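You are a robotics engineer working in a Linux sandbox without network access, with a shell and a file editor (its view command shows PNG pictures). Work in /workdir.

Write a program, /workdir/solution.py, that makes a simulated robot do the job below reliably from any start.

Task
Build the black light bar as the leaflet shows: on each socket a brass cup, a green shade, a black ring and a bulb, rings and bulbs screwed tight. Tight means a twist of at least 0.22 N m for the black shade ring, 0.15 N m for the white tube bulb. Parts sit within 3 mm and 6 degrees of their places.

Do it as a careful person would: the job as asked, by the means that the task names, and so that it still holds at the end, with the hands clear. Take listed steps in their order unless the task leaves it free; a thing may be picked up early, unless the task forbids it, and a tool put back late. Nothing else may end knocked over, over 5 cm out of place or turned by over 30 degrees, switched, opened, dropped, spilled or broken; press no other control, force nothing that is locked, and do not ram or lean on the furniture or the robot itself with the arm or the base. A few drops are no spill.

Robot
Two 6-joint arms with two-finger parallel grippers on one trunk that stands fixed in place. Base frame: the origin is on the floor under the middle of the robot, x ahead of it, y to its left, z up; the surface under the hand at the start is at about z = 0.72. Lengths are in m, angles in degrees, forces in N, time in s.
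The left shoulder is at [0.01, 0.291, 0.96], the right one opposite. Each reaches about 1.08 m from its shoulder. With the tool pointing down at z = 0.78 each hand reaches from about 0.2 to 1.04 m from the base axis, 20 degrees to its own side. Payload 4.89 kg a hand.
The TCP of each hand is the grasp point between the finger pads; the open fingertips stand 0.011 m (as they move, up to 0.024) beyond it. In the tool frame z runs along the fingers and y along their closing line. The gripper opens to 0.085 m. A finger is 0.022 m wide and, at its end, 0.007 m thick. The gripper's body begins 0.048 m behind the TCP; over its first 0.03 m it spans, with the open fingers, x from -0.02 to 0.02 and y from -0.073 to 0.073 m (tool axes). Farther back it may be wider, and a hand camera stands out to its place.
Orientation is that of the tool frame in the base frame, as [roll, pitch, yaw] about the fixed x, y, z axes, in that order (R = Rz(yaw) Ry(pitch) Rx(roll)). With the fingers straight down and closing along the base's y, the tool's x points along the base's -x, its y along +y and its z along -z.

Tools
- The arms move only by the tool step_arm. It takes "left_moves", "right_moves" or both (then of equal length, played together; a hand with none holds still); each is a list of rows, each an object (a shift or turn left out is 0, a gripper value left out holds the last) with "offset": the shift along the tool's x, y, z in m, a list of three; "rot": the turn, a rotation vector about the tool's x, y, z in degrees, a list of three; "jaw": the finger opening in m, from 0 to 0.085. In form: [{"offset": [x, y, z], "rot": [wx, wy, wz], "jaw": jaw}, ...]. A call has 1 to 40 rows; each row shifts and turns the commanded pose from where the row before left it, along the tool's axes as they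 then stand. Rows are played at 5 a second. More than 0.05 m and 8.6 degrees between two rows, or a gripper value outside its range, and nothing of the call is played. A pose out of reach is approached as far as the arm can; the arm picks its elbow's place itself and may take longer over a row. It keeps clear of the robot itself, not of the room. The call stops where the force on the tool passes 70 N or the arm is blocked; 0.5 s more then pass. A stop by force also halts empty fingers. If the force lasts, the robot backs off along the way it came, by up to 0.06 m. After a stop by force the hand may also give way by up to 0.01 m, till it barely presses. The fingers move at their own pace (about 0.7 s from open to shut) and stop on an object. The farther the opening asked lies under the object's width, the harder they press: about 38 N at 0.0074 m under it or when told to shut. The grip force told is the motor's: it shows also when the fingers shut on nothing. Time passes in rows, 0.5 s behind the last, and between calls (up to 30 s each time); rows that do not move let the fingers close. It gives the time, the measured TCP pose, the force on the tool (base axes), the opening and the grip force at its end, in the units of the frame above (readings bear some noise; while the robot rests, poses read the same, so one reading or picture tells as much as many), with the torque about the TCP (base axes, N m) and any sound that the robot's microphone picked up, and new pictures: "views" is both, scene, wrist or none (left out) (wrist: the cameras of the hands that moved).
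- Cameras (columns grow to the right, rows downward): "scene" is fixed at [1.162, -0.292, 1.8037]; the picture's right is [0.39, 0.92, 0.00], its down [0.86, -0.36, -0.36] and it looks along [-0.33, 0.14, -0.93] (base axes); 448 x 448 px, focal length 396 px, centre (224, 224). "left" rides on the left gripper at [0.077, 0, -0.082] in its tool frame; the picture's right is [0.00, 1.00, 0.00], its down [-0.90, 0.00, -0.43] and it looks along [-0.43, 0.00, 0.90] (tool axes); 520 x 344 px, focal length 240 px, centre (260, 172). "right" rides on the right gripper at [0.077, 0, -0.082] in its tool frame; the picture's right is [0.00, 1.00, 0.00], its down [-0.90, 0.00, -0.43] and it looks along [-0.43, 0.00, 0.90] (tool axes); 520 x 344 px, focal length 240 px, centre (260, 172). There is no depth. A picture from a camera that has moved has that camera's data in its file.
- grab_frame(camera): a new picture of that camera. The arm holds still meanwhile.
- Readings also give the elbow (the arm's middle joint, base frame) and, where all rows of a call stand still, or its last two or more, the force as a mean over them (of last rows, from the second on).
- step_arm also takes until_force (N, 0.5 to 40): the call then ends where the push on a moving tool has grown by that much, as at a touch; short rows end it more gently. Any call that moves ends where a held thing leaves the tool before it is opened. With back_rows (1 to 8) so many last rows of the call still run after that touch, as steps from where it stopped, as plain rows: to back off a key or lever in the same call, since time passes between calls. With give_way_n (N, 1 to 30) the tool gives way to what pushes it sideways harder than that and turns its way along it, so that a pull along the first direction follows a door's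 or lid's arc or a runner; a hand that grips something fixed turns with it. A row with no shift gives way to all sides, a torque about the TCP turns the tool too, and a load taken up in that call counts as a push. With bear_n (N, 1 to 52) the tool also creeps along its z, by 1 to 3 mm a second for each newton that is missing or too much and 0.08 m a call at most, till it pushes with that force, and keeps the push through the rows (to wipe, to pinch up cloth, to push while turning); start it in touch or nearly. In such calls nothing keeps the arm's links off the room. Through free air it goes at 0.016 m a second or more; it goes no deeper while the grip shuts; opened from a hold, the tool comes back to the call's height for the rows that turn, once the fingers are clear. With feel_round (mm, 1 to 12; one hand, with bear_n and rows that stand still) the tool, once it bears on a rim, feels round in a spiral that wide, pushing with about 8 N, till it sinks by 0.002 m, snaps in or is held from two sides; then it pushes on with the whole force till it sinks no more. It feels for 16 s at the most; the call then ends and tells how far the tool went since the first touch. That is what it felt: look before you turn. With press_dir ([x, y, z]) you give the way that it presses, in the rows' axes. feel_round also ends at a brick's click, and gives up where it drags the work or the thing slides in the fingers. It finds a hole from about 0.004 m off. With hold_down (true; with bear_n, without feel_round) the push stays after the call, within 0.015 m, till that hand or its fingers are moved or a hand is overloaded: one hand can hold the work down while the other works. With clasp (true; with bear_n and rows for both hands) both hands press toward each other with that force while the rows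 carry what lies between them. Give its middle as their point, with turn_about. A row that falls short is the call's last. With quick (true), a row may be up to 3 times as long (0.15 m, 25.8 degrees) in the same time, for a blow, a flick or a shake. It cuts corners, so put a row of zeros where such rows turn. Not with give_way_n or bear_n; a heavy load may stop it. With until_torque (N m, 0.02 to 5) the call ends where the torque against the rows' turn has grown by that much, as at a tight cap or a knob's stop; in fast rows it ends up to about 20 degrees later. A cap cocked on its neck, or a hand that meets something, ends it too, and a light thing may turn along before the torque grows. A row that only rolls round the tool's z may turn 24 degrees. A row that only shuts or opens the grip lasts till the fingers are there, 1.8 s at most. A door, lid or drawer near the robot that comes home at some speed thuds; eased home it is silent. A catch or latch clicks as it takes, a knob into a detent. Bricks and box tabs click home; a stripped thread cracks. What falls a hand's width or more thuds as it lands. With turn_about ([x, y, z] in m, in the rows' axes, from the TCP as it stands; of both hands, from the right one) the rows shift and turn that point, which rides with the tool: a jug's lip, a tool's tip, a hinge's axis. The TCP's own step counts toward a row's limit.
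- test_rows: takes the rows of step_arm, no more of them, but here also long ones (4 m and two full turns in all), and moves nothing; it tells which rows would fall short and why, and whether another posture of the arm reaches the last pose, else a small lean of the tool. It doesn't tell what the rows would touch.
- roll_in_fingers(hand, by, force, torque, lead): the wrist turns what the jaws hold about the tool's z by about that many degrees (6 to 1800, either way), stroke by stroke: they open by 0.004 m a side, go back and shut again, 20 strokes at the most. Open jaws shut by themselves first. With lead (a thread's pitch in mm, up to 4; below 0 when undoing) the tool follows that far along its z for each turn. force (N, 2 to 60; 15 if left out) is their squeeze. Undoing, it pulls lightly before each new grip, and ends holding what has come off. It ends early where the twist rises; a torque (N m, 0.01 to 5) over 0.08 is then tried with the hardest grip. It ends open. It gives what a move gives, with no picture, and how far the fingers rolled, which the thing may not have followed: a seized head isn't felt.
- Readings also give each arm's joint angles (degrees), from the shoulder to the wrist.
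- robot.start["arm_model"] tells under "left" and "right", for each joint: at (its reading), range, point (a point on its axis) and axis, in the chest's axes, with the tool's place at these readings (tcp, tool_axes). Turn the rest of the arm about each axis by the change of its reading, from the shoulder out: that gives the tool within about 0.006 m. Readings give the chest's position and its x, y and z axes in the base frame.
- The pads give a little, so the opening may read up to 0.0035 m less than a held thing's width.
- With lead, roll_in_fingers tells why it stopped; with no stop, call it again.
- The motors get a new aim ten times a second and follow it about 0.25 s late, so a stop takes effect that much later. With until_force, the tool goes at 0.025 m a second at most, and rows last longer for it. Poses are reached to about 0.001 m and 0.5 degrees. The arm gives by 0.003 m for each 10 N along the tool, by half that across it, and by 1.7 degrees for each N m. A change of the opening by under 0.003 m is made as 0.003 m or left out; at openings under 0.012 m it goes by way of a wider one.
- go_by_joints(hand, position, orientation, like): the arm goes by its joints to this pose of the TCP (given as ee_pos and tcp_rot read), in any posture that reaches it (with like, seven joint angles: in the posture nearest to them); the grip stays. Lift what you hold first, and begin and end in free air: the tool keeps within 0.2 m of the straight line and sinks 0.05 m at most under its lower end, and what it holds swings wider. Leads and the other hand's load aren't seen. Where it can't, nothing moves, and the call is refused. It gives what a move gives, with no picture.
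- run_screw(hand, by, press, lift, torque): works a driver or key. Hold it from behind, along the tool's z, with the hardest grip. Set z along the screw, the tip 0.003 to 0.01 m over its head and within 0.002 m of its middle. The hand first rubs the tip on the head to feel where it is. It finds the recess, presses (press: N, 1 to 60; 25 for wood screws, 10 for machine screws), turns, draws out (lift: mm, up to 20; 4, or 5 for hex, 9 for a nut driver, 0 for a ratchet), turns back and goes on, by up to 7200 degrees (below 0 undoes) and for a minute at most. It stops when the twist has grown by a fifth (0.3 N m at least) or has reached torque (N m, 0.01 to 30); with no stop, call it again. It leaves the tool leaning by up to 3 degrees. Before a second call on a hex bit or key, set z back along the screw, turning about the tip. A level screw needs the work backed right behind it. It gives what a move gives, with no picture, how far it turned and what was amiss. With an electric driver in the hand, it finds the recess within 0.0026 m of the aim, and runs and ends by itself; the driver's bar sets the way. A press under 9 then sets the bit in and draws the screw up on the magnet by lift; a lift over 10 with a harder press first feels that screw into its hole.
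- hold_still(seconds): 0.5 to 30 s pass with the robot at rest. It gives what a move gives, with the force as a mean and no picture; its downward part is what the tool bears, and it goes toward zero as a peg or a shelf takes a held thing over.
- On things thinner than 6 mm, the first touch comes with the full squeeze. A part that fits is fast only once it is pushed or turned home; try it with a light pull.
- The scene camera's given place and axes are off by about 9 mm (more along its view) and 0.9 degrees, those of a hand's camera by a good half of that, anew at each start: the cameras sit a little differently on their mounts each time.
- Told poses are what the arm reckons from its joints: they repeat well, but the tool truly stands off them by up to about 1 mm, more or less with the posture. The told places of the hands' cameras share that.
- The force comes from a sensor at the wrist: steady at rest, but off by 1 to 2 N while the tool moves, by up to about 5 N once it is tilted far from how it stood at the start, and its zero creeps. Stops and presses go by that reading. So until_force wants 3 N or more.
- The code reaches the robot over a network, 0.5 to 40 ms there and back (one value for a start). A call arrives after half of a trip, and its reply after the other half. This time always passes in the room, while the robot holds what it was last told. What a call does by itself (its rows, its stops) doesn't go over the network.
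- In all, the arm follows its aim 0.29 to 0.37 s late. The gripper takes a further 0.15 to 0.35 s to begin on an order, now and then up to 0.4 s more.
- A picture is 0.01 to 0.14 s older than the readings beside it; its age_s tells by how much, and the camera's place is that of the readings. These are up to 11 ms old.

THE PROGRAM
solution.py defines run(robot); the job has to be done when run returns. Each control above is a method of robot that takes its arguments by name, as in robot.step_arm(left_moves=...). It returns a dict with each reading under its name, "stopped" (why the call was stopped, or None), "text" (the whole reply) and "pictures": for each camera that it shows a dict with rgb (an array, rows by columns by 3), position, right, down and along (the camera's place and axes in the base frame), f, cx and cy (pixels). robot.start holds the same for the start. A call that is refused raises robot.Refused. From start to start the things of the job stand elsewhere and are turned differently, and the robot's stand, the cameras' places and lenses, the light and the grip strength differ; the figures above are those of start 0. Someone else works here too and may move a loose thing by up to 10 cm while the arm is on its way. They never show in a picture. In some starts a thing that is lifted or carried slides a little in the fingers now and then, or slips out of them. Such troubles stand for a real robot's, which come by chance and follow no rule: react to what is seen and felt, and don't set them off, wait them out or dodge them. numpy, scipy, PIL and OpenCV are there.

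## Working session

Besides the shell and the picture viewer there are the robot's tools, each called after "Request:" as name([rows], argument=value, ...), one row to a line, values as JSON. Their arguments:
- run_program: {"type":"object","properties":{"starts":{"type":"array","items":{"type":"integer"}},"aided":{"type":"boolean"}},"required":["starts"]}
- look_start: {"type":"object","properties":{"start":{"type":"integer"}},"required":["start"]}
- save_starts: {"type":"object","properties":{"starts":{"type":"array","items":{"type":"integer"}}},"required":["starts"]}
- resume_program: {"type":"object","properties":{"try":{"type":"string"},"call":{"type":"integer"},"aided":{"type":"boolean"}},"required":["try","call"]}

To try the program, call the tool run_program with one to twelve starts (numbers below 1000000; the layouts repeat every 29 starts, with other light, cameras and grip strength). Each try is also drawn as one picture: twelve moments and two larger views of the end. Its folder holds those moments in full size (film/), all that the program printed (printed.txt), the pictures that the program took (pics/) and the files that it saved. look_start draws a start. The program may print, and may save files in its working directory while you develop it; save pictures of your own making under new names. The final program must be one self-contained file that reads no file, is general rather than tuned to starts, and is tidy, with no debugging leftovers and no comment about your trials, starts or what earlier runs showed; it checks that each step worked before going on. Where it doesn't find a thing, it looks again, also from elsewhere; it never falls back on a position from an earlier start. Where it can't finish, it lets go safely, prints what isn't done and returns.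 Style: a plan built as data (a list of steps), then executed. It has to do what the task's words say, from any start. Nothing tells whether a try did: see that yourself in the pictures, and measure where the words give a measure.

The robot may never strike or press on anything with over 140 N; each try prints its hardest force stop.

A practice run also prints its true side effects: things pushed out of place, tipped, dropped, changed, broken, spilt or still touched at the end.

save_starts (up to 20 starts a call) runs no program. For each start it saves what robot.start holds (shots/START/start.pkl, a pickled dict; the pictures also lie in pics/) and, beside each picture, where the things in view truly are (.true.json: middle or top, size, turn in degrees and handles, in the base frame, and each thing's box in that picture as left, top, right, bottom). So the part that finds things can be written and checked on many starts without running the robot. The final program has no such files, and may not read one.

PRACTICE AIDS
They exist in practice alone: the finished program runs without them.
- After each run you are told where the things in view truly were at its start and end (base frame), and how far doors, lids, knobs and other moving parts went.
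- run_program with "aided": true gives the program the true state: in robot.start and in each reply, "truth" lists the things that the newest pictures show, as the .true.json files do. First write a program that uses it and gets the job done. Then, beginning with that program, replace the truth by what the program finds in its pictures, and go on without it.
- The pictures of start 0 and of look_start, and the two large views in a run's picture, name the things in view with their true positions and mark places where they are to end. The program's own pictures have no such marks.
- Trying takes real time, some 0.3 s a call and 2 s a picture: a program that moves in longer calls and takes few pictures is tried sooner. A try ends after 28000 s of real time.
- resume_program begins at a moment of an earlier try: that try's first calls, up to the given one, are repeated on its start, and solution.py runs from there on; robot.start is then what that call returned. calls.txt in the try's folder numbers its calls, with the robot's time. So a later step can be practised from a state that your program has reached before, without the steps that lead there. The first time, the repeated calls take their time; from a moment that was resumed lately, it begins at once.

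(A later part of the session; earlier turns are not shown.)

```bash
cd /workdir && cat src/f_survey.py
```

```text
# ---------------------------------------------------------------- finding the things

WORK_AREA = (0.7, 0.0), (0.45, 0.8)         # middle and half size of the floor plan that the arms can reach
LOOKOUTS = Arm.PARKED + np.array([(0, 0, 0, 0, 0, 0), (15, 10, -15, -15, 0, 60), (15, 10, -15, 10, 0, -50),
                                  (20, 15, -25, -30, 0, 0)])    # high postures to look from while the room is unknown


def find_bar(view, centre, half):
    """The bar is where three sockets stand in a row. Returns its agreement and the bar as it appears."""
    spots = patch(centre, half, KINDS["socket"].grid)
    sockets = [thing.pose[:3, 3] for _, thing in candidates(view, "socket", [STANDING], spots, [], 14)]
    found = []
    for a, b in combinations(sockets, 2):
        steps = np.linalg.norm(b - a) / (SOCKETS[1] - SOCKETS[0])
        for middle in [(a + b) / 2] if abs(steps - 2) < 0.15 else [a, b] if abs(steps - 1) < 0.08 else []:
            bar = Thing("bar", shift(middle) @ turn(Z, np.degrees(np.arctan2(*(b - a)[1::-1]))))
            Fit({bar: ROUGHLY}).run([(view, bar)], [], 0.006)
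            found.append((view.agreement(bar, [], 0.8), bar))
    return max(found, key=lambda pair: pair[0], default=(0.0, None))


def find_more(view, kind, rests, spots, known, count):
    """Up to count things of a kind that a view shows and that are not known yet, each with its agreement."""
    for thing in known:
        spots = spots[thing.distance(spots + place(rests[0], KINDS[kind].middle * Z)) > 0.008]
    found = candidates(view, kind, rests, spots, known, 2 * count + 4)
    if kind == "bulb":
        for block, hole in product([thing for thing in known if thing.kind == "block"], BLOCK_HOLES):
            bulb = Thing(kind, block.pose @ shift((hole, 0, 0.004)))
            Fit({bulb: IN_BLOCK}).run([(view, bulb)], known, 0.005)
            found.append((view.agreement(bulb, known, 0.6), bulb))
    kept = []
    for agreement, thing in sorted(found, key=lambda pair: -pair[0]):
        if len(kept) < count and not overlaps(thing, [other for _, other in kept]):
            kept.append((agreement, thing))
    return kept


class TableMap:
    """Where the views show bare table, on a grid that runs along and across the bar. The scene view comes first."""

    STEP = 0.01

    def __init__(self, views, bar, things):
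        self.pose = bar.pose
        self.along, self.across = np.arange(-80, 81) * self.STEP, np.arange(-70, 71) * self.STEP
        self.points = place(self.pose, np.stack(np.meshgrid(self.along, self.across, [0.0], indexing="ij"), -1)[:, :, 0])
        sample = bar.distance(self.points) < 0.12
        votes = np.zeros((2,) + sample.shape)
        for view in views:
            seen = view.shows(self.points.reshape(-1, 3), things, 0.008).reshape(sample.shape)
            colour = np.log(view.sample(cv2.GaussianBlur(view.rgb, (0, 0), 1.0), view.pixels(self.points)) + 8)
            if (seen & sample).sum() > 100:
                colour -= np.median(colour[seen & sample], axis=0)
                light = colour.mean(-1)
                tint = np.linalg.norm(colour - light[..., None], axis=-1)
                votes += seen, seen & (tint < 0.11) & (np.abs(light) < 0.8)
                sample = sample if view is not views[0] else votes[1] > 0
        self.seen, self.bare = votes > 0
        self.sides = [self.edge(self.across, *votes[:, np.abs(self.along) < 0.45].sum(1), way) for way in (-1, 1)]
        self.within = (self.across > self.sides[0] + 0.025) & (self.across < self.sides[1] - 0.025)
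        self.ends = [self.edge(self.along, *votes[..., self.within].sum(2), way) for way in (-1, 1)]

    def edge(self, places, seen, bare, way):
        """How far one way the table is seen to go: till strip after strip shows next to nothing of it."""
        order = np.flatnonzero((places * way > 0) & (seen >= 18))[::way]
        if not len(order):
            raise Trouble("too little of the table is to be seen")
        gain = np.cumsum(np.minimum(bare[order] / seen[order] / 0.25 - 1, 1))
        going = np.logical_and.accumulate(np.maximum.accumulate(gain) - gain < 5)
        return places[order[gain[going].argmax()]] + way * self.STEP / 2

    def spots(self, step, inset):
        """Spots on the floor plan that lie this far inside the table's edges."""
        low, high = np.array([self.ends, self.sides]).T
        return place(self.pose, patch((low + high) / 2, (high - low) / 2 - inset, step)) * (1, 1, 0)

    def open_spots(self, step):
        """Spots on the table where a part could be, which leaves out the middle of any clutter."""
        spots = self.spots(step, 0.012)
        clutter = cv2.blur((self.seen & ~self.bare).astype(np.float32), (13, 13))
        cells = np.rint((local(self.pose, spots)[:, :2] - (self.along[0], self.across[0])) / self.STEP).astype(int)
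        return spots[clutter[tuple(np.clip(cells, 0, np.array(clutter.shape) - 1).T)] < 0.62]

    def bounds(self, things):
        """Places to keep out of: a wall where the table isn't seen to go on, and whatever else stands beyond the job."""
        def beyond(way, start, height):
            return Box((0.5, 2.0, height), self.pose @ shift((way * (start + 0.5), 0, 0)))

        boxes = []
        unknown = (self.seen & ~self.bare)[:, self.within].sum(1) >= 5
        unknown |= self.seen[:, self.within].mean(1) < 0.3
        for way, end in zip((-1, 1), self.ends):
            job = max(way * local(self.pose, thing.middle)[0] + min(KINDS[thing.kind].size, 0.06) for thing in things)
            clear = min(way * self.along[unknown & (way * self.along > job + 0.02)], default=0.8) - 0.015
            if way * end < self.along[-1] - 0.06:
                boxes.append(beyond(way, max(way * end, job - 0.02) + 0.033, 2.0))
            if clear < way * end - 0.06:
                boxes += [beyond(way, clear, 0.1), beyond(way, clear + 0.17, 0.3)]
        return boxes


class Eyes:
    """Finds the things and keeps the room's record of them true."""

    def __init__(self, rig, room, hands):
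        self.rig, self.room, self.hands = rig, room, hands
        self.mount = Mount(np.eye(4))
        self.views, self.table, self.phantoms = [], None, []

    def overview(self):
        """The scene camera's view, with both arms parked."""
        for hand in self.hands:
            hand.park()
        picture = self.rig.call("grab_frame", camera="scene")["pictures"]["scene"]
        balls = [hand.arm.balls(hand.joints, hand.balls())[:2] for hand in self.hands]
        return View(picture, self.mount, [np.concatenate(column) for column in zip(*balls)])

    def survey(self):
        """Find the bar, the furniture of the job and the parts, as exactly as uncalibrated cameras allow.

        Each survey adds the hand cameras' views from another lookout."""
        self.views = [self.overview()] + self.views[1:]
        lookout = LOOKOUTS[len(self.views) // 2 % len(LOOKOUTS)]
        for hand in self.hands:
            hand.sweep([hand.joints, lookout])
            self.views.append(hand.look())
            hand.sweep([hand.joints, Arm.PARKED])
        things = self.room.things = []
        sightings = (find_bar(view, *WORK_AREA) for view in self.views)
        things += islice((bar for agreement, bar in sightings if agreement > SEEN), 1)
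        if not things:
            raise Trouble("the bar is nowhere to be seen")
        self.find_furniture("leaflet", patch(*WORK_AREA, KINDS["leaflet"].grid), self.views)
        self.settle()
        self.find_furniture("block", patch(self.room.bar.middle, (0.35, 0.55), KINDS["block"].grid), self.views)
        self.table = TableMap(self.views, self.room.bar, things)
        self.complete(self.views[0], LIKELY)
        self.settle()
        self.map_table()

    def find_furniture(self, kind, spots, views):
        things = self.room.things
        sightings = (pair for view in views for pair in find_more(view, kind, usual_rests(kind), spots, things, 1))
        things += list(islice((thing for agreement, thing in sightings if agreement > SEEN + 0.05), 1))
        if not self.room.all(kind):
            raise Trouble(f"the {kind} is nowhere to be seen")

    def settle(self, bar=None):
        """Correct the scene camera so that all that it shows stands on the table, and the bar where it is known to be."""
        view, things = self.views[0], self.room.things
        matches = [view.match(thing, things, 2) for thing in things]
        for thing in things:
            if thing.kind not in PARTS:
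                thing.pose = shift((TABLE - thing.pose[2, 3]) * Z) @ thing.pose
        freedoms = {self.mount: SCENE_CAMERA, **{thing: ON_TABLE._replace(shifts=(1, 1, 1e-4)) for thing in things}}
        if bar is not None:
            del freedoms[self.room.bar]
            self.room.bar.pose = bar
        fit = Fit(freedoms)
        for slack in (30, 5, 1):
            fit.solve(matches, slack)

    def map_table(self):
        self.table = TableMap(self.views, self.room.bar, self.room.things)
        self.room.bounds = self.table.bounds(self.room.things)
        self.room.spots = self.table.spots(0.02, 0.075)

    def calibrate(self, planner):
        """Learn how the hand cameras sit by looking at the sockets from several sides; then correct the scene camera."""
        bar = Thing("bar", self.room.bar.pose)
        matches = []
        for hand in self.hands:
            seen = []
            for tool in planner.calibration_views(hand):
                hand.travel(tool)
                view = hand.look()
                agreement, apparent = find_bar(view, bar.middle, 0.23)
                if agreement > SEEN and np.linalg.norm((apparent.middle - bar.middle)[:2]) < 0.07:
                    apparent.pose = apparent.pose @ turn(Z, 180 * (apparent.pose[:3, 0] @ bar.pose[:3, 0] < 0))
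                    seen.append(view.match(apparent, [], 2)._replace(thing=bar))
            hand.park()
            if len(seen) < 4:
                raise Trouble(f"the {hand.side} camera saw too little of the sockets")
            matches += seen
        fit = Fit({bar: ON_TABLE._replace(shifts=(1, 1, 1e-4)), **{hand.mount: HAND_CAMERA for hand in self.hands}})
        for slack in (30, 5, 1):
            fit.solve(matches, slack)
        fit.run([(match.view, bar) for match in matches], [], 0.003)
        if np.median([match.view.agreement(bar, []) for match in matches]) < SEEN:
            raise Trouble("the views of the sockets don't agree")
        self.settle(bar.pose)
        self.map_table()
        self.room.doubt = 0.0

    def missing(self):
        return [kind for kind in ("shade", "bulb", "cup", "ring") if len(self.room.all(kind)) < len(SOCKETS)]

    def complete(self, view, least, fallen=False, near=None):
        """Add the missing parts that this view shows."""
        things = self.room.things
        for kind in self.missing():
            spots = self.table.open_spots(KINDS[kind].grid)
            if near is not None:
                spots = spots[np.linalg.norm(spots[:, :2] - near[:2], axis=1) < 0.2]
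            count = len(SOCKETS) - len(self.room.all(kind))
            found = find_more(view, kind, usual_rests(kind), spots, things, count + len(self.phantoms))
            if fallen and kind in ("cup", "ring"):
                found += find_more(view, kind, yawed(kind, lying(kind))[:180 // KINDS[kind].turn_step], spots, things, count)
            for agreement, thing in sorted(found, key=lambda pair: -pair[0]):
                fooled = view.mount is self.mount and any(np.linalg.norm(thing.middle - p) < 0.02 for p in self.phantoms)
                if agreement > least and kind in self.missing() and not fooled and not overlaps(thing, things):
                    things.append(thing)

    def refit(self, view, thing, least):
        """Bring a thing on the table to where a view shows it, if that is near where it was."""
        in_block = thing.kind == "bulb" and thing.axis[2] > 0.8
        freedom = IN_BLOCK._replace(shifts=(0.01, 0.01, 1e-4)) if in_block else ON_TABLE
        agreement, pose = locate(view, thing, self.room.without(thing), freedom, nudges(0.006, 0.012))
        if agreement > least:
            thing.pose = pose
        thing.proven |= agreement > GOOD and view.mount is not self.mount
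        return agreement > least

    def in_sight(self, view, thing):
        return len(view.edges(thing, self.room.things).points) > 0.5 * len(thing.edges(view.eye).points)

    def look_from(self, hand, tool):
        make_way(self.hands, hand)
        hand.travel(tool)
        return hand.look()

    def look_round(self, view, target):
        """Refit a part and its neighbours from a close view; those that have gone are sought near by."""
        things = self.room.things
        if target.socket is not None:
            self.refit_bar(view)
        near = [thing for thing in self.room.on_table() + self.room.all("block")
                if thing is target or thing.distance(target.middle) < 0.1 and self.in_sight(view, thing)]
        for thing in near:
            if not self.refit(view, thing, SEEN if thing is target else 0.2) and thing.kind in PARTS:
                self.strike_out(thing)
        if any(thing not in things for thing in near):
            self.complete(view, GOOD, near=target.middle)
            if self.missing():
                raise Trouble(f"a {self.missing()[0]} is not where it was thought to be")

    def strike_out(self, thing):
        self.room.things.remove(thing)
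        self.phantoms.append(thing.middle)

    def take_stock(self, planner):
        """Look the whole table over; parts that the scene camera shows poorly or not at all are left to the hand cameras."""
        view = self.overview()
        if self.refit_bar(view) < LIKELY:
            self.seek_bar(view)
        for thing in self.room.all("block") + self.room.on_table():
            if self.in_sight(view, thing) and not self.refit(view, thing, LIKELY):
                self.room.things.remove(thing)
        if not self.room.all("block"):
            self.find_furniture("block", self.table.spots(KINDS["block"].grid, 0.03), [view])
        self.complete(view, SEEN + 0.1)
        self.complete(view, GOOD, fallen=True)
        self.seek(planner)
        self.seek_on_sockets(planner)
        self.complete(view, LIKELY, fallen=True)
        if self.missing():
            raise Trouble(f"a {self.missing()[0]} is nowhere to be seen")
        for thing in self.room.on_table():
            if thing in self.room.things and not thing.proven and view.agreement(thing, self.room.things) < SURE:
                vantage = planner.vantage(self.hands, thing.middle, 0.25)
                if not vantage:
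                    self.strike_out(thing)
                    raise Trouble(f"what looks like a {thing.kind} lies out of reach")
                self.look_round(self.look_from(*vantage), thing)

    def seek(self, planner):
        for spot in sorted(self.table.spots(0.2, 0.1), key=lambda spot: np.linalg.norm(spot - self.room.bar.middle)):
            vantage = self.missing() and planner.vantage(self.hands, spot + TABLE * Z)
            if vantage:
                self.complete(self.look_from(*vantage), SEEN + 0.1, fallen=True, near=spot)

    def seek_on_sockets(self, planner):
        for kind in self.missing():
            for socket in self.room.open_to(Thing(kind, STANDING)):
                thing = Thing(kind, self.room.seat(socket, SOCKET_TOP), socket=socket)
                if kind in self.missing():
                    self.room.things.append(thing)
                    if not self.inspect(thing, [], self.hands, planner):
                        self.room.things.remove(thing)

    def seek_bar(self, view):
        """Find the bar anew after it has been shifted."""
        bar = self.room.bar
        agreement, found = find_bar(view, bar.middle, 0.3)
        if agreement > SEEN:
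            yaw = np.degrees(np.arctan2(*found.pose[1::-1, 0])) + 180 * (found.pose[:3, 0] @ bar.pose[:3, 0] < 0)
            self.room.move_bar(shift(found.middle * (1, 1, 0)) @ STANDING @ turn(Z, yaw))
            self.refit_bar(view)

    def refit_bar(self, view):
        """Bring the bar, with what is on it, to where a view shows it; returns the agreement."""
        bar = self.room.bar
        agreement, pose = locate(view, bar, self.room.without(bar), NEARLY_FIXED, nudges(0.005), 0.05)
        if agreement > LIKELY:
            self.room.move_bar(pose)
        return agreement

    def refit_hold(self, view, hand):
        """See how the part sits in the fingers, between which it may have slid; returns the agreement."""
        thing, axes = hand.held, hand.pose[:3, :3]
        freedom = Freedom((0.004, 0.0005, 0.004), (4 if thing.kind == "shade" else 0.7, 1.5 if thing.kind == "bulb" else 5, 0.7), axes)
        slides = shift([length * way @ axes[:, [0, 2, 1]].T for length in (0.005, 0.01) for way in spokes(np.arange(8) * np.pi / 4)])
        agreement, pose = locate(view, thing, self.room.without(thing), freedom, slides, enough=0.87, toll=8)
        if agreement > LIKELY:
            thing.pose, hand.hold = pose, np.linalg.inv(pose) @ hand.pose
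        return agreement

    def seating(self, views, thing):
        """How well, and in what pose, views show a part on its socket: on the axis or, failing that, hung up askew."""
        def fitted(pose, freedom, reach):
            trial = Thing(thing.kind, pose)
            Fit({trial: freedom}).run([(view, trial) for view in views], others, reach)
            return np.mean([view.agreement(trial, others) for view in views]), trial.pose

        part, others, top = PARTS[thing.kind], self.room.without(thing), self.room.seat(thing.socket, SOCKET_TOP)
        fits = [fitted(self.room.seat(thing.socket, height), ON_SOCKET, 0.004) for height in {part.set_down, part.home, SOCKET_TOP}]
        if max(agreement for agreement, _ in fits) < SURE and len(views) > 1 and thing.kind in ("cup", "ring"):
            for off, way in product((0.006, 0.018), spokes(np.arange(8) * np.pi / 4)):
                askew = shift(off * way) @ about(top[:3, 3], turn(np.cross(Z, way), 29)) @ top @ shift(-0.008 * Z)
                fits.append(fitted(askew, ANYHOW, 0.006))
        return max(fits, key=lambda fit: fit[0])

    def inspect(self, thing, views, hands, planner):
        """See how a part sits on its socket, from a second side if there is doubt; returns whether it is there at all."""
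        agreement, pose = self.seating(views, thing) if views else (0.0, None)
        for _ in range(2 - len(views)):
            vantage = agreement < SURE and planner.vantage(hands, thing.middle, 0.2, *views)
            if vantage:
                views = views + [self.look_from(*vantage)]
                agreement, pose = self.seating(views, thing)
        if agreement > SEEN + 0.05:
            seat = self.room.seat(thing.socket, PARTS[thing.kind].set_down)
            thing.seated = gap(seat, pose)[0] < SEAT_SLACK and angle(pose[:3, 2], Z) < 10
            thing.pose = seat if thing.seated else pose
        return agreement > SEEN + 0.05
```

```bash
cd /workdir && cat src/b_arm.py
```

```text
# ----------------------------------------------------------------------- arm model

def finger_tip(jaw):
    """How far the fingertips stand beyond the TCP at this opening."""
    return np.sqrt(0.0571 ** 2 - (jaw / 2 - 0.005) ** 2) - 0.0325


def hand_balls(jaw):
    """Balls that cover the hand, in the tool frame: x, y, z, radius and the room that each needs."""
    face, tip = jaw / 2, finger_tip(jaw)
    finger = [(x, face + 0.0037, tip - back, 0.0037, 0.0012) for x in (-0.008, 0, 0.008) for back in (0.003, 0.011)]
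    finger += [(x, face + 0.007, tip - 0.019, 0.0075, 0.0015) for x in (-0.005, 0.005)]
    finger += [(0, face + 0.011, tip - 0.033, 0.013, 0.002), (0, face + 0.015, tip - 0.05, 0.018, 0.0012),
               (0, 0.036 + 0.2 * jaw, -0.064, 0.021, 0.005), (0, 0.02, -0.069, 0.021, 0.002),
               (0, 0.038, -0.088, 0.026, 0.006)]
    body = [(0, 0, z, 0.042, 0.008) for z in (-0.105, -0.135, -0.17, -0.205)]
    lug = [(-0.04, 0, -0.098, 0.026, 0.004), (-0.035, 0, -0.125, 0.026, 0.004)]
    camera = [(0.077, 0, -0.092, 0.028, 0.006), (0.05, 0, -0.11, 0.018, 0.006)]
    return np.array(finger + [(x, -y, z, r, m) for x, y, z, r, m in finger] + body + lug + camera)


class Arm:
    """Kinematics of one arm, elbow up. The left arm is the mirror image of the right one."""

    UPPER, FORE, INSET, LINK, REACH = 0.425, 0.392, 0.134, 0.1, 0.242
    LOW = np.array([-60, -80, 8, -40, 22, -171])
    HIGH = np.array([100, 100, 156, 235, 158, 171])
    PARKED = np.array([-30.0, -28.0, 120.0, 92.0, 90.0, -30.0])
    LONG_LINKS = 15     # so many of its balls cover the upper arm and the forearm

    def __init__(self, side, base):
        self.side, self.base = side, np.array(base, float)
        self.mirror = np.array([1.0, -1.0 if side == "left" else 1.0, 1.0])

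    def joints(self, poses):
        """Joint angles for tool poses; a pose that is out of reach gives angles out of range."""
        axes = poses[..., :3, :3] * np.outer(self.mirror, self.mirror)
        x, z = axes[..., 0], axes[..., 2]
        wrist = (poses[..., :3, 3] - self.base) * self.mirror - self.REACH * z
        inset = np.minimum(self.INSET / np.hypot(wrist[..., 0], wrist[..., 1]), 1)
        q1 = np.arctan2(wrist[..., 1], wrist[..., 0]) - np.arcsin(inset)
        ahead = spokes(q1)
        inward = np.cross(Z, ahead)
        link = unit(np.cross(z, inward))
        end = wrist - self.LINK * link
        out, up = (end * ahead).sum(-1), end[..., 2]
        bend = (out ** 2 + up ** 2 - self.UPPER ** 2 - self.FORE ** 2) / (2 * self.UPPER * self.FORE)
        q3 = np.where(inset < 1, np.arccos(np.clip(bend, -1, 1)), np.pi)
        q2 = np.arctan2(out, up) - np.arctan2(self.FORE * np.sin(q3), self.UPPER + self.FORE * np.cos(q3))
        q4 = q2 + q3 + np.arctan2(link[..., 2], (link * ahead).sum(-1))
        q5 = np.arccos(np.clip((z * inward).sum(-1), -1, 1))
        q6 = np.arctan2((np.cross(x, link) * z).sum(-1), -(link * x).sum(-1))
        return np.degrees(np.stack([q1, q2, q3, q4, q5, q6], -1))

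    def skeleton(self, joints):
        """Tool poses, and the elbow, the forearm's end, the arm's inward side and the wrist link."""
        q1, q2, q3, q4, q5, q6 = (np.radians(joints[..., i, None]) for i in range(6))
        ahead = spokes(q1[..., 0])
        inward = np.cross(Z, ahead)
        elbow = self.UPPER * (np.sin(q2) * ahead + np.cos(q2) * Z)
        end = elbow + self.FORE * (np.sin(q2 + q3) * ahead + np.cos(q2 + q3) * Z)
        link = np.cos(q4 - q2 - q3) * ahead + np.sin(q4 - q2 - q3) * Z
        z = np.cos(q5) * inward + np.sin(q5) * np.cross(inward, link)
        x = -np.cos(q6) * link - np.sin(q6) * np.cross(z, link)
        tcp = end + self.INSET * inward + self.LINK * link + self.REACH * z
        m = self.mirror
        axes = np.stack([x, np.cross(z, x), z], -1) * np.outer(m, m)
        return frame(axes, self.base + tcp * m), self.base + elbow * m, self.base + end * m, inward * m, link * m

    def tool(self, joints):
        return self.skeleton(joints)[0]

    def in_range(self, joints):
        return ((joints >= self.LOW) & (joints <= self.HIGH)).all(-1)

    def balls(self, joints, hand):
        """Centres of balls that cover arm and hand, their radii with the room they need, and the hand's room to its arm."""
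        tool, elbow, end, inward, link = self.skeleton(joints)
        wrist = end + self.INSET * inward
        upper = [(0.4, 0.054, 0), (0.55, 0.054, 0), (0.7, 0.054, 0), (0.85, 0.054, 0.016), (0.97, 0.059, 0.023)]
        fore = [(0.14, 0.044, 0.018), (0.26, 0.044, 0.008)] + [(t, 0.044, 0) for t in (0.38, 0.5, 0.62, 0.74, 0.86)]
        arm = [(self.base + (elbow - self.base) * t + 0.138 * inward, *size) for t, *size in upper]
        arm += [(elbow + inward * v, 0.059, 0.011) for v in (0.02, 0.085)]
        arm += [(elbow + (end - elbow) * t + 0.007 * inward, *size) for t, *size in fore]
        arm += [(end + inward * v, 0.048, bulge) for v, bulge in ((-0.013, 0.006), (0.025, 0.017), (0.09, 0.008))]
        arm += [(wrist + link * d, 0.047, 0.008) for d in (-0.015, 0.045, 0.1)]
        arm += [(wrist + link * self.LINK - 0.02 * tool[..., :3, 2], 0.046, 0.006)]
        carried = np.einsum("...ij,nj->...ni", tool[..., :3, :3], hand[:, :3]) + tool[..., None, :3, 3]
        links = np.stack([ball[0] for ball in arm], -2)
        radii, bulges = np.array([ball[1:] for ball in arm]).T      # the housings touch farther out than the tubes
        large = hand[:, 3] > 0.01
        apart = np.linalg.norm(carried[..., large, None, :] - links[..., None, :self.LONG_LINKS, :], axis=-1)
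        own = (apart - hand[large, 3, None] - radii[:self.LONG_LINKS]).min((-1, -2)) - 0.02
        return np.concatenate([links, carried], -2), np.r_[radii + bulges + 0.004, hand[:, 3] + hand[:, 4]], own


class Room:
    """What is known of the room: the things on the table, the places to keep out of, and spots of bare table."""

    def __init__(self, arms):
        self.arms = arms
        self.things, self.bounds, self.spots = [], [], np.zeros((0, 3))
        self.doubt = 0.02       # how far off their places may be, as long as the cameras aren't calibrated
        self.hitches = []       # tool poses on the way to which a hand met something unforeseen
        self.stand = [Box((0.15, 0.7, 0.4), shift((0.06, 0, 0.41))), Box((0.07, 0.04, 0.6), shift((0.03, 0, 1.4)))]
        self.idle = {a.side: [b.balls(b.PARKED, hand_balls(0.085))[:2] for b in arms if b is not a][0] for a in arms}

    def all(self, kind):
        return [thing for thing in self.things if thing.kind == kind]

    def without(self, thing):
        return [other for other in self.things if other is not thing]

    def loose(self, kind):
        return [thing for thing in self.all(kind) if not thing.seated]

    def seated(self, kind):
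        return [thing for thing in self.all(kind) if thing.seated]

    def on_table(self):
        return [thing for thing in self.things if thing.kind in PARTS and thing.socket is None]

    def open_to(self, part):
        """The sockets that still need such a part and have not refused this one."""
        taken = {other.socket for other in self.all(part.kind) if other is not part}
        free = [socket for socket in range(len(SOCKETS)) if socket not in taken]
        return [socket for socket in free if socket not in part.refused] or free

    def note_refusal(self, part):
        """The thread of its socket doesn't take this part; if that leaves it no socket, the earlier verdicts are doubted."""
        part.refused.add(part.socket)
        if part.refused.issuperset(self.open_to(part)):
            part.refused = {part.socket}

    @property
    def bar(self):
        return self.all("bar")[0]

    def seat(self, socket, height):
        """The upright pose on a socket's axis, this high over the table."""
        return self.bar.pose @ shift((SOCKETS[socket], 0, height))

    def move_bar(self, pose):
        """Put the bar somewhere else, with all that is on it."""
        motion = pose @ np.linalg.inv(self.bar.pose)
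        for thing in self.things:
            if thing.kind == "bar" or thing.socket is not None:
                thing.pose = motion @ thing.pose

    def space(self, centres, radii, without=()):
        """The room left around balls, as far as 0.03 m."""
        room = np.minimum(centres[..., 2] - TABLE - radii, 0.03)
        radii = np.broadcast_to(radii, room.shape)
        for box in self.bounds:
            room = np.minimum(room, box.distance(centres) - radii)
        for thing in self.things:
            if thing not in without:
                near = np.abs(centres - thing.middle).max(-1) < KINDS[thing.kind].size + radii + 0.03
                if near.any():
                    room[near] = np.minimum(room[near], thing.distance(centres[near]) - radii[near])
        return room

    def clearance(self, arm, joints, hand, without=()):
        """The least room around an arm in each of these postures; below zero where it would touch."""
        centres, radii, own = arm.balls(joints, hand)
        room = self.space(centres, radii + self.doubt, without).min(-1)
        bulky = radii > 0.03
        centres, radii = centres[..., bulky, :], radii[bulky]
        for box in self.stand:
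            room = np.minimum(room, (box.distance(centres) - radii).min(-1))
        others, other_radii = self.idle[arm.side]
        others, other_radii = others[other_radii > 0.03], other_radii[other_radii > 0.03]
        squares = (centres ** 2).sum(-1)[..., None] + (others ** 2).sum(-1) - 2 * centres @ others.T
        apart = np.sqrt(np.maximum(squares, 0)) - radii[:, None] - other_radii
        return np.minimum(np.minimum(room, own), apart.min((-1, -2)) - 0.01)

    def strain(self, arm, tracks, hand, without=()):
        """How awkward it is to pass through each row of tool poses; infinite where it can't be done."""
        joints = arm.joints(tracks)
        cost = np.full(len(tracks), np.inf)
        room = np.where(arm.in_range(joints).all(-1), 1.0, -1.0)
        for stage in range(tracks.shape[1]):
            able = room > 0
            if able.any():
                room[able] = self.clearance(arm, joints[able, stage], hand, without)
        able = room > 0
        q = joints[able]
        posture = (np.maximum(35 - q[..., 2], 0) / 25 + np.maximum(q[..., 2] - 140, 0) / 25
                   + np.maximum(np.abs(q[..., 4] - 90) - 35, 0) / 25 + (np.abs(q[..., 5]) / 170) ** 2 * 0.4)
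        hemmed_in = np.maximum(1 - room[able] / 0.014, 0)       # at the last pose, from which the arm travels on
        cost[able] = posture.max(-1) + self.tightness(arm, q, hand, without) + 2 * hemmed_in
        for hitch in self.hitches:
            cost += 3 * (np.abs(tracks - hitch) * (1, 1, 1, 12) < 0.35).all((-1, -2)).any(-1)
        return cost

    def tightness(self, arm, joints, hand, without):
        """A cost that grows as anything but the table comes near the arm or the hand."""
        if not len(joints):
            return 0.0
        centres, radii, own = arm.balls(joints[:, 0], hand)
        room = self.space(centres, radii, without)
        by_table = (radii < 0.02) & (np.abs(room - (centres[..., 2] - TABLE - radii)) < 1e-9)
        wanted = np.where(radii > 0.03, 0.03, 0.008)
        return 2 * (np.maximum(1 - np.where(by_table, 1, room) / wanted, 0) ** 2).max(-1)

    def passable(self, arm, start, end, hand, without):
        """Whether the straight way in joint space keeps clear, with room to spare away from its ends."""
        way = np.linspace(start, end, int(np.abs(end - start).max() / 1.5) + 3)
        room = self.clearance(arm, way, hand, without)
        travel = np.linalg.norm(np.diff(arm.tool(way)[:, :3, 3], axis=0), axis=1)
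        gone = np.r_[0, np.cumsum(travel)]
        need = np.minimum(np.minimum(room[0] + 0.1 * gone, room[-1] + 0.1 * (gone[-1] - gone)) - 0.002, 0.012)
        return bool((room >= need).all())

    def route(self, arm, start, end, hand, without=()):
        """Joint postures that lead from start to end, by the lowest free way that is found."""
        def stops(joints):
            tool = arm.tool(joints)
            home = unit((arm.base - tool[:3, 3]) * (1, 1, 0))
            moves = [(up, back) for up in (0.025, 0.05, 0.08, 0.12, 0.18, 0.26) for back in (0, 0.04, 0.1, 0.2)]
            vias = arm.joints(shift([up * Z + back * home for up, back in moves]) @ tool)
            costs = np.array([up + 0.7 * back for up, back in moves])[arm.in_range(vias)]
            vias = vias[arm.in_range(vias)]
            roomy = self.clearance(arm, vias, hand, without) > 0.011 if len(vias) else []
            return [(0.0, joints)] + list(zip(costs[roomy], vias[roomy]))

        known = {}

        def free(a, b):
            key = (a.tobytes(), b.tobytes())
            if key not in known:
                known[key] = a is b or self.passable(arm, a, b, hand, without)
            return known[key]

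        if free(start, end):
            return [start, end]
        pairs = sorted(((c + d, a, b) for c, a in stops(start) for d, b in stops(end)), key=lambda pair: pair[0])
        upright = [np.array([q1, -5, 85, 80, 90, (start[5] + end[5]) / 2]) for q1 in ((start[0] + end[0]) / 2, 10)]
        for middle in [[]] + [[via] for via in upright]:
            for _, a, b in pairs:
                way = [start, a, *middle, b, end]
                if free(start, a) and free(b, end) and all(free(p, q) for p, q in zip(way, way[1:])):
                    return way
        raise Trouble(f"no free way for the {arm.side} arm")
```

```bash
cd /workdir && cat src/c_plan.py
```

```text
# ------------------------------------------------------------------ grasp planning

class Part(NamedTuple):
    """How a part is held and where it ends. Heights are those of its foot over the table."""
    width: float        # across the grip
    set_down: float     # where it comes to rest when put on its socket
    home: float         # where it is when the job is done
    pitch: float = 0.0  # of its thread, in mm
    twist: float = 0.0  # that it is tightened with, in N m

    @property
    def thread(self):
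        """The turn that takes it from where it is set down to where it is home."""
        return (self.set_down - self.home) / self.pitch * 360_000


PARTS = {
    "cup": Part(0.054, 0.025, 0.025),
    "shade": Part(0.005, 0.051, 0.051),
    "ring": Part(0.0545, 0.063, 0.054, 3.0, 0.42),
    "bulb": Part(0.045, 0.0625, 0.0525, 3.6, 0.32),
}
SCREWING = {"ring": 0.0075, "bulb": 0.054}   # the fingertips' height over the part's foot
BULB_BASE = 0.026                            # the width of a bulb's screw base
GRIP_SLACK = 0.0038                          # how far the opening may differ from the width of what it holds
SEAT_SLACK = 0.005                           # how far a height that is seen or felt may be off
STROKE_START = -60                           # the wrist's roll where screwing begins
STAGING = 2.5                                # what a stop on the table is reckoned to cost
HOVER = 0.085
SPINS = turn(Z, np.arange(0, 360, 6.0))


class Grasp(NamedTuple):
    """The tool's pose in a part's frame, the width that it holds, its opening on the way, and its cost."""
    pose: np.ndarray
    width: float
    opening: float
    cost: float

    @property
    def sets(self):
        """Whether a part that is held so can be set on a socket."""
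        return self.pose[2, 2] < -0.4 and self.width != BULB_BASE


def grip_pose(width, pitch, height, depth, side=0.0):
    """The tool, pitched about its closing line, with its fingertips this far past a point of the part."""
    return shift((0, side, height)) @ turn(Y, 180 + pitch) @ shift((depth - finger_tip(width)) * Z)


def grasps(kind, pose):
    """The ways to hold a part that rests in this pose, best first, each good at any spin about its axis."""
    part, upright, found = PARTS[kind], pose[2, 2] > 0.8, []

    def add(cost, *grip, width=part.width):
        held = grip_pose(width, *grip)
        found.append(Grasp(held, width, width + 0.0155, cost))
        if kind != "shade":
            found.append(Grasp(held, width, width + 0.008, cost + 0.6))

    if kind == "shade":
        for pitch, side in product((0, -12, 12, -24, 24), (0.061, -0.061)):
            add(abs(pitch) / 20, pitch, 0.037, 0.009, side)
    elif upright and kind == "bulb":
        for pitch in (36, -36, 43, -43, 50, -50, 57):       # steep enough to lay it down with
            add((abs(pitch) - 36) / 50, pitch, 0.072, 0.011)
    elif upright:
        for pitch in range(-42, 43, 7):
            lean, depth = np.radians(abs(pitch)), 0.0075 if abs(pitch) > 25 else 0.014 if kind == "cup" else 0.009
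            tips = 0.0052 if kind == "cup" else 0.0032
            add((pitch / 25) ** 2 + abs(pitch) / 50, pitch, tips + depth * np.cos(lean) + 0.011 * np.sin(lean), depth)
    else:
        pitches = (36, 43, 50, 57, 64, 72, 81, 90, 102, 114, 124, 133, 142)
        for pitch, sign, depth in product(pitches, (1, -1), (0.011, 0.0045)):
            cost = 0.3 * (sign < 0) + 0.8 * (depth < 0.01)
            if kind == "bulb":
                add(cost, sign * pitch, 0.068, depth)
                add(cost + 0.3, sign * pitch, 0.056, depth)
                add(cost + 2.0, sign * pitch, 0.013, depth, width=BULB_BASE)
            else:
                add(cost, sign * pitch, KINDS[kind].middle, depth)
    return sorted(found, key=lambda grasp: grasp.cost)


def way_out(tools):
    """The steepest way up that keeps a part between the fingers."""
    closing = tools[..., :3, 1]
    return unit(Z - closing * closing[..., 2:])


def table_tracks(tools):
    """Tool poses on the way between a part on the table and the hover over it."""
    return np.stack([shift(way_out(tools) * rise) @ tools for rise in (0, 0.02, 0.045, HOVER)], 1)


def socket_tracks(kind, tools):
    """Tool poses on the way between a part set down on its socket and the hover over it."""
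    top = SOCKET_TOP - PARTS[kind].set_down + 0.015
    return np.stack([shift(rise * Z) @ tools for rise in (0, top / 2, top)], 1)


def release_opening(kind):
    return PARTS[kind].width + 0.009


class Move(NamedTuple):
    """One carry: who takes what how, and where the tool is at the pick and at the set-down."""
    cost: float
    arm: Arm
    thing: Thing
    grasp: Grasp
    pick: np.ndarray
    drop: np.ndarray
    socket: int = None


def cheapest(moves):
    return min((move for move in moves if move and np.isfinite(move.cost)), key=lambda move: move.cost, default=None)


class Planner:
    """Chooses carries and screwing postures that are in reach and clear of everything."""

    def __init__(self, room):
        self.room = room

    def picks(self, arm, poses, grasp, without):
        """For each pose of a part on the table: the cost of taking it with this grasp, and the tool's pose."""
        tools = poses[:, None] @ SPINS @ grasp.pose
        cost = np.where((tools[..., 2, 2] < -0.5) & (np.abs(tools[..., 2, 1]) < 0.62), 5 * tools[..., 2, 1] ** 2, np.inf)
        able = np.isfinite(cost)
        cost[able] += self.room.strain(arm, table_tracks(tools[able]), hand_balls(grasp.opening), without)
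        best = np.arange(len(poses)), cost.argmin(1)
        return cost[best] + grasp.cost, tools[best]

    def pick(self, arm, thing, grasp):
        cost, tools = self.picks(arm, thing.pose[None], grasp, (thing,))
        return cost[0], tools[0]

    def set_on(self, arm, thing, hold, socket, like=None):
        """The cost and the tool's pose for setting a part on a socket, the tool being at hold in the part's frame."""
        tools = self.room.seat(socket, PARTS[thing.kind].set_down) @ SPINS @ hold
        cost = self.room.strain(arm, socket_tracks(thing.kind, tools), hand_balls(release_opening(thing.kind)), (thing,))
        if like is not None:
            cost += np.array([gap(like, tool)[1] for tool in tools]) / 60
        return cost.min(), tools[cost.argmin()]

    def best_socket(self, arm, thing, hold, sockets):
        """Of these sockets the easiest, the tool's pose there, and the mean cost of all; None if none is in reach."""
        options = [(*self.set_on(arm, thing, hold, socket), socket) for socket in sockets]
        cost, drop, socket = min(options, key=lambda option: option[0], default=(np.inf, None, None))
        if np.isfinite(cost):
            return socket, drop, max(cost, np.mean([min(option[0], 2 * STAGING) for option in options]))
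        return None

    def direct(self, thing, sockets):
        """The best single carry of a part to one of these sockets, with a grasp that suits the others too; or None."""
        best = None
        for grasp in grasps(thing.kind, thing.pose):
            if best and grasp.cost > best.cost:
                break
            for arm in self.room.arms if grasp.sets else ():
                taking, pick = self.pick(arm, thing, grasp)
                goal = np.isfinite(taking) and self.best_socket(arm, thing, grasp.pose, sockets)
                if goal:
                    socket, drop, setting = goal
                    best = cheapest([best, Move(taking + setting, arm, thing, grasp, pick, drop, socket)])
        return best

    def free_rests(self, thing, count=40):
        """Poses in which a part could rest on open places of the table."""
        spots, others = self.room.spots, self.room.without(thing) + self.room.bounds
        room = np.min([other.distance(spots + (TABLE + 0.015) * Z) for other in others], axis=0)
        chosen = []
        for index in np.argsort(-room):
            if room[index] > KINDS[thing.kind].size + 0.01 and len(chosen) < count:
                if all(np.linalg.norm(spots[index] - spot) > 0.055 for spot in chosen):
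                    chosen.append(spots[index])
        return (shift(np.reshape(chosen, (-1, 1, 3))) @ usual_rests(thing.kind)).reshape(-1, 4, 4)

    def onward(self, thing, rests, sockets):
        """What it would cost to bring a part from each of these resting poses to one of the sockets."""
        cost = np.full(len(rests), np.inf)
        for arm in self.room.arms if len(rests) else ():
            ways = [(self.best_socket(arm, thing, grasp.pose, sockets), grasp) for grasp in grasps(thing.kind, rests[0])
                    if grasp.sets and grasp.cost < 0.7]
            ways = [(goal[2], grasp) for goal, grasp in ways if goal]
            for setting, grasp in sorted(ways, key=lambda way: way[0] + way[1].cost)[:4]:
                cost = np.minimum(cost, setting + self.picks(arm, rests, grasp, (thing,))[0])
        return cost

    def aside(self, thing, sockets=(), later=None):
        """The best carry of a part to another place on the table, from where it can later go to one of the sockets."""
        rests, moves = self.free_rests(thing), []
        extra = np.linalg.norm(rests[:, :3, 3] - thing.middle, axis=1)
        if sockets:
            extra += (later or self).onward(thing, rests, sockets)
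        best = np.argsort(extra)[:min(np.isfinite(extra).sum(), 150)]
        for arm in self.room.arms if len(best) else ():
            ways = [(*self.pick(arm, thing, grasp), grasp) for grasp in grasps(thing.kind, thing.pose)]
            for taking, pick, grasp in sorted(ways, key=lambda way: way[0])[:8]:
                if np.isfinite(taking):
                    cost, drops = self.picks(arm, rests[best], grasp, (thing,))
                    cost += extra[best] - grasp.cost
                    moves.append(Move(STAGING + taking + cost.min(), arm, thing, grasp, pick, drops[cost.argmin()]))
        return cheapest(moves)

    def shared_out(self, parts, sockets):
        """Share the parts out among the sockets at the least cost: each with its socket and its carry, if it has one."""
        moves = {(part, socket): self.direct(part, [socket]) for part in parts for socket in sockets}
        cost = {key: min(move.cost, 2 * STAGING) if move else 2 * STAGING for key, move in moves.items()}
        order = min(permutations(sockets, len(parts)), key=lambda order: sum(cost[key] for key in zip(parts, order)))
        return [(part, [socket], moves[part, socket]) for part, socket in zip(parts, order)]

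    def next_move(self, kind):
        """The next carry that brings a part of this kind nearer to a socket. One that sits wrongly comes first."""
        room = self.room
        parts = [part for part in room.loose(kind) if part.socket is not None][:1] or room.loose(kind)
        if not parts:
            raise Trouble(f"a {kind} is missing")
        if kind == "bulb":      # which socket's thread takes a bulb shows only when it is set in
            options = [(part, room.open_to(part), self.direct(part, room.open_to(part))) for part in parts]
        else:
            options = self.shared_out(parts, room.open_to(parts[0]))
        for part, sockets, move in sorted(options, key=lambda option: option[2].cost if option[2] else np.inf):
            if not move or move.cost > STAGING + 1:
                move = cheapest([move, self.aside(part, sockets)])
            if move:
                return move
        move = cheapest(self.aside(other) for other in room.on_table()
                        if any(0 < np.linalg.norm(other.middle - part.middle) < 0.12 for part in parts))
        if not move:
            raise Trouble(f"no {kind} can be reached")
        return move

    def early_move(self):
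        """A carry that takes a part from where the shades, once they are on, would bar the way to it; or None."""
        room = copy(self.room)
        room.things = [thing for thing in room.things if thing.kind != "shade"]
        room.things += [Thing("shade", room.seat(socket, PARTS["shade"].home)) for socket in range(len(SOCKETS))]
        later, parts = Planner(room), room.loose("ring") + room.loose("bulb")
        for part in parts:
            cost = np.inf
            for grasp, arm in product(grasps(part.kind, part.pose), room.arms):
                if cost > STAGING:
                    cost = min(cost, later.picks(arm, part.pose[None], grasp, parts)[0][0] - grasp.cost / 2)
            move = self.aside(part, [1], later) if cost > STAGING else None
            if move and move.cost < cost + 2 * STAGING:
                return move
        return None

    def over_socket(self, thing, arms):
        """The arm and the tool's pose for screwing a part: along its axis, or leaning a little to gain reach."""
        part, height, options = PARTS[thing.kind], thing.pose[2, 3] - self.room.bar.pose[2, 3], []
        for arm in arms:
            hand = hand_balls(part.width + 0.008)
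            tool = self.room.seat(thing.socket, height) @ grip_pose(part.width, 0, SCREWING[thing.kind], 0)
            outward = unit((tool[:3, 3] - arm.base) * (1, 1, 0))
            for lean in (0, 1.5, 3, 4.5, 6):
                tools = about(tool[:3, 3], turn(np.cross(outward, Z), lean)) @ tool @ SPINS
                tracks = np.stack([shift(rise * Z) @ tools for rise in (part.home - height, 0, 0.035)], 1)
                joints = arm.joints(tracks)
                if arm.in_range(joints).all(-1).any():
                    roll = joints[:, 0, 5]
                    cost = self.room.strain(arm, tracks[np.abs(roll) < 130], hand, (thing,)).max()
                    options.append((cost + lean / 2, arm, tools[np.abs(roll - STROKE_START).argmin()]))
        cost, arm, tool = min(options, key=lambda option: option[0], default=(np.inf, None, None))
        if not np.isfinite(cost):
            raise Trouble(f"the {thing.kind} on socket {thing.socket + 1} can't be reached from above")
        return arm, tool

    def kept(self, move, before):
        """The same carry for a part that has turned out to be a little off its former pose, or None if it won't do."""
        thing, hand = move.thing, hand_balls(move.grasp.opening)
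        pick = thing.pose @ np.linalg.inv(before) @ move.pick
        strain = self.room.strain(move.arm, table_tracks(pick[None]), hand, (thing,))[0]
        return move._replace(pick=pick) if strain < move.cost + 0.5 else None

    def set_down(self, arm, thing, grasp):
        """The tool's pose for laying a held part on the table, near to where it is now."""
        rests = self.free_rests(thing)
        cost, tools = self.picks(arm, rests, grasp, (thing,))
        cost += 3 * np.linalg.norm(rests[:, :3, 3] - thing.middle, axis=1)
        if not np.isfinite(cost).any():
            raise Trouble(f"there is no place to put the {thing.kind} down")
        return tools[cost.argmin()]

    def viewpoints(self, hand, target, distance):
        """Tool poses, well clear of everything, from which a hand's camera looks at a point; and their costs."""
        leans = np.array([turn(Y, 180 + pitch) @ turn(X, roll) for pitch in (-20, 0, 20, 40) for roll in (-20, 0, 20)])
        tools = (SPINS[::3, None] @ leans).reshape(-1, 4, 4)
        tools = shift(target - tools[:, :3, :3] @ place(hand.camera, distance * Z)) @ tools
        tools = tools[(tools @ hand.camera)[:, 2, 2] < -0.72]
        cost = self.room.strain(hand.arm, tools[:, None], hand.balls())
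        tools, cost = tools[np.isfinite(cost)], cost[np.isfinite(cost)]
        roomy = self.room.clearance(hand.arm, hand.arm.joints(tools), hand.balls()) > 0.029
        return tools[roomy], cost[roomy]

    def vantage(self, hands, target, distance=0.3, unlike=None):
        """The hand and the tool's pose for an easy slanting view of a point, unlike a given view if need be; or None."""
        views = []
        for hand in hands:
            for tool, cost in zip(*self.viewpoints(hand, target, distance)):
                sight = (tool @ hand.camera)[:3, 2]
                cost += abs(angle(sight, -Z) - 25) / 40 - (angle(sight, target - unlike.eye) / 40 if unlike else 0)
                views.append((cost, hand, tool))
        return min(views, key=lambda view: view[0])[1:] if views else None

    def calibration_views(self, hand):
        """Tool poses that show the sockets from near and far, and from directions as different as may be."""
        tops = np.array([self.room.seat(socket, SOCKET_TOP + 0.003)[:3, 3] for socket in range(len(SOCKETS))])
        chosen = []
        for socket, distance in ((0, 0.2), (2, 0.2), (1, 0.2), (0, 0.32), (2, 0.32), (1, 0.32), (1, 0.26)):
            tools, cost = self.viewpoints(hand, tops[socket], distance)
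            hidden = np.array([(~hand.sight(tool).shows(tops, self.room.all("leaflet"))).sum() for tool in tools])
            novelty = np.array([min([gap(other, tool)[1] for other in chosen] + [90]) for tool in tools])
            if (hidden < 2).any():
                chosen.append(tools[np.where(hidden < 2, np.sqrt(novelty) - cost - hidden, -np.inf).argmax()])
        return sorted(chosen, key=lambda tool: hand.arm.joints(tool)[5])

    def socket_view(self, hand, hover, socket):
        """A pose near the hover from which the camera sees the socket past the part in the hand."""
        rim = place(self.room.seat(socket, SOCKET_TOP), 0.019 * spokes(np.arange(12) * np.pi / 6))
        offsets = np.array([away * way + up * Z for away in (0.03, 0.06, 0.09) for up in (0.01, 0.04, 0.07)
                            for way in spokes(np.arange(8) * np.pi / 4)])
        tools = shift(offsets) @ hover
        joints = hand.arm.joints(tools)
        able = hand.arm.in_range(joints)
        able[able] = self.room.clearance(hand.arm, joints[able], hand.balls(), (hand.held,)) > 0.008
        others = [thing for thing in self.room.things if thing is not hand.held and thing.kind != "bar"]

        def merit(index):
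            held = Thing(hand.held.kind, tools[index] @ np.linalg.inv(hand.hold))
            return hand.sight(tools[index]).shows(rim, others + [held], 0.002).mean() - 2 * np.linalg.norm(offsets[index])

        return tools[max(np.flatnonzero(able), key=merit)] if able.any() else hover
```

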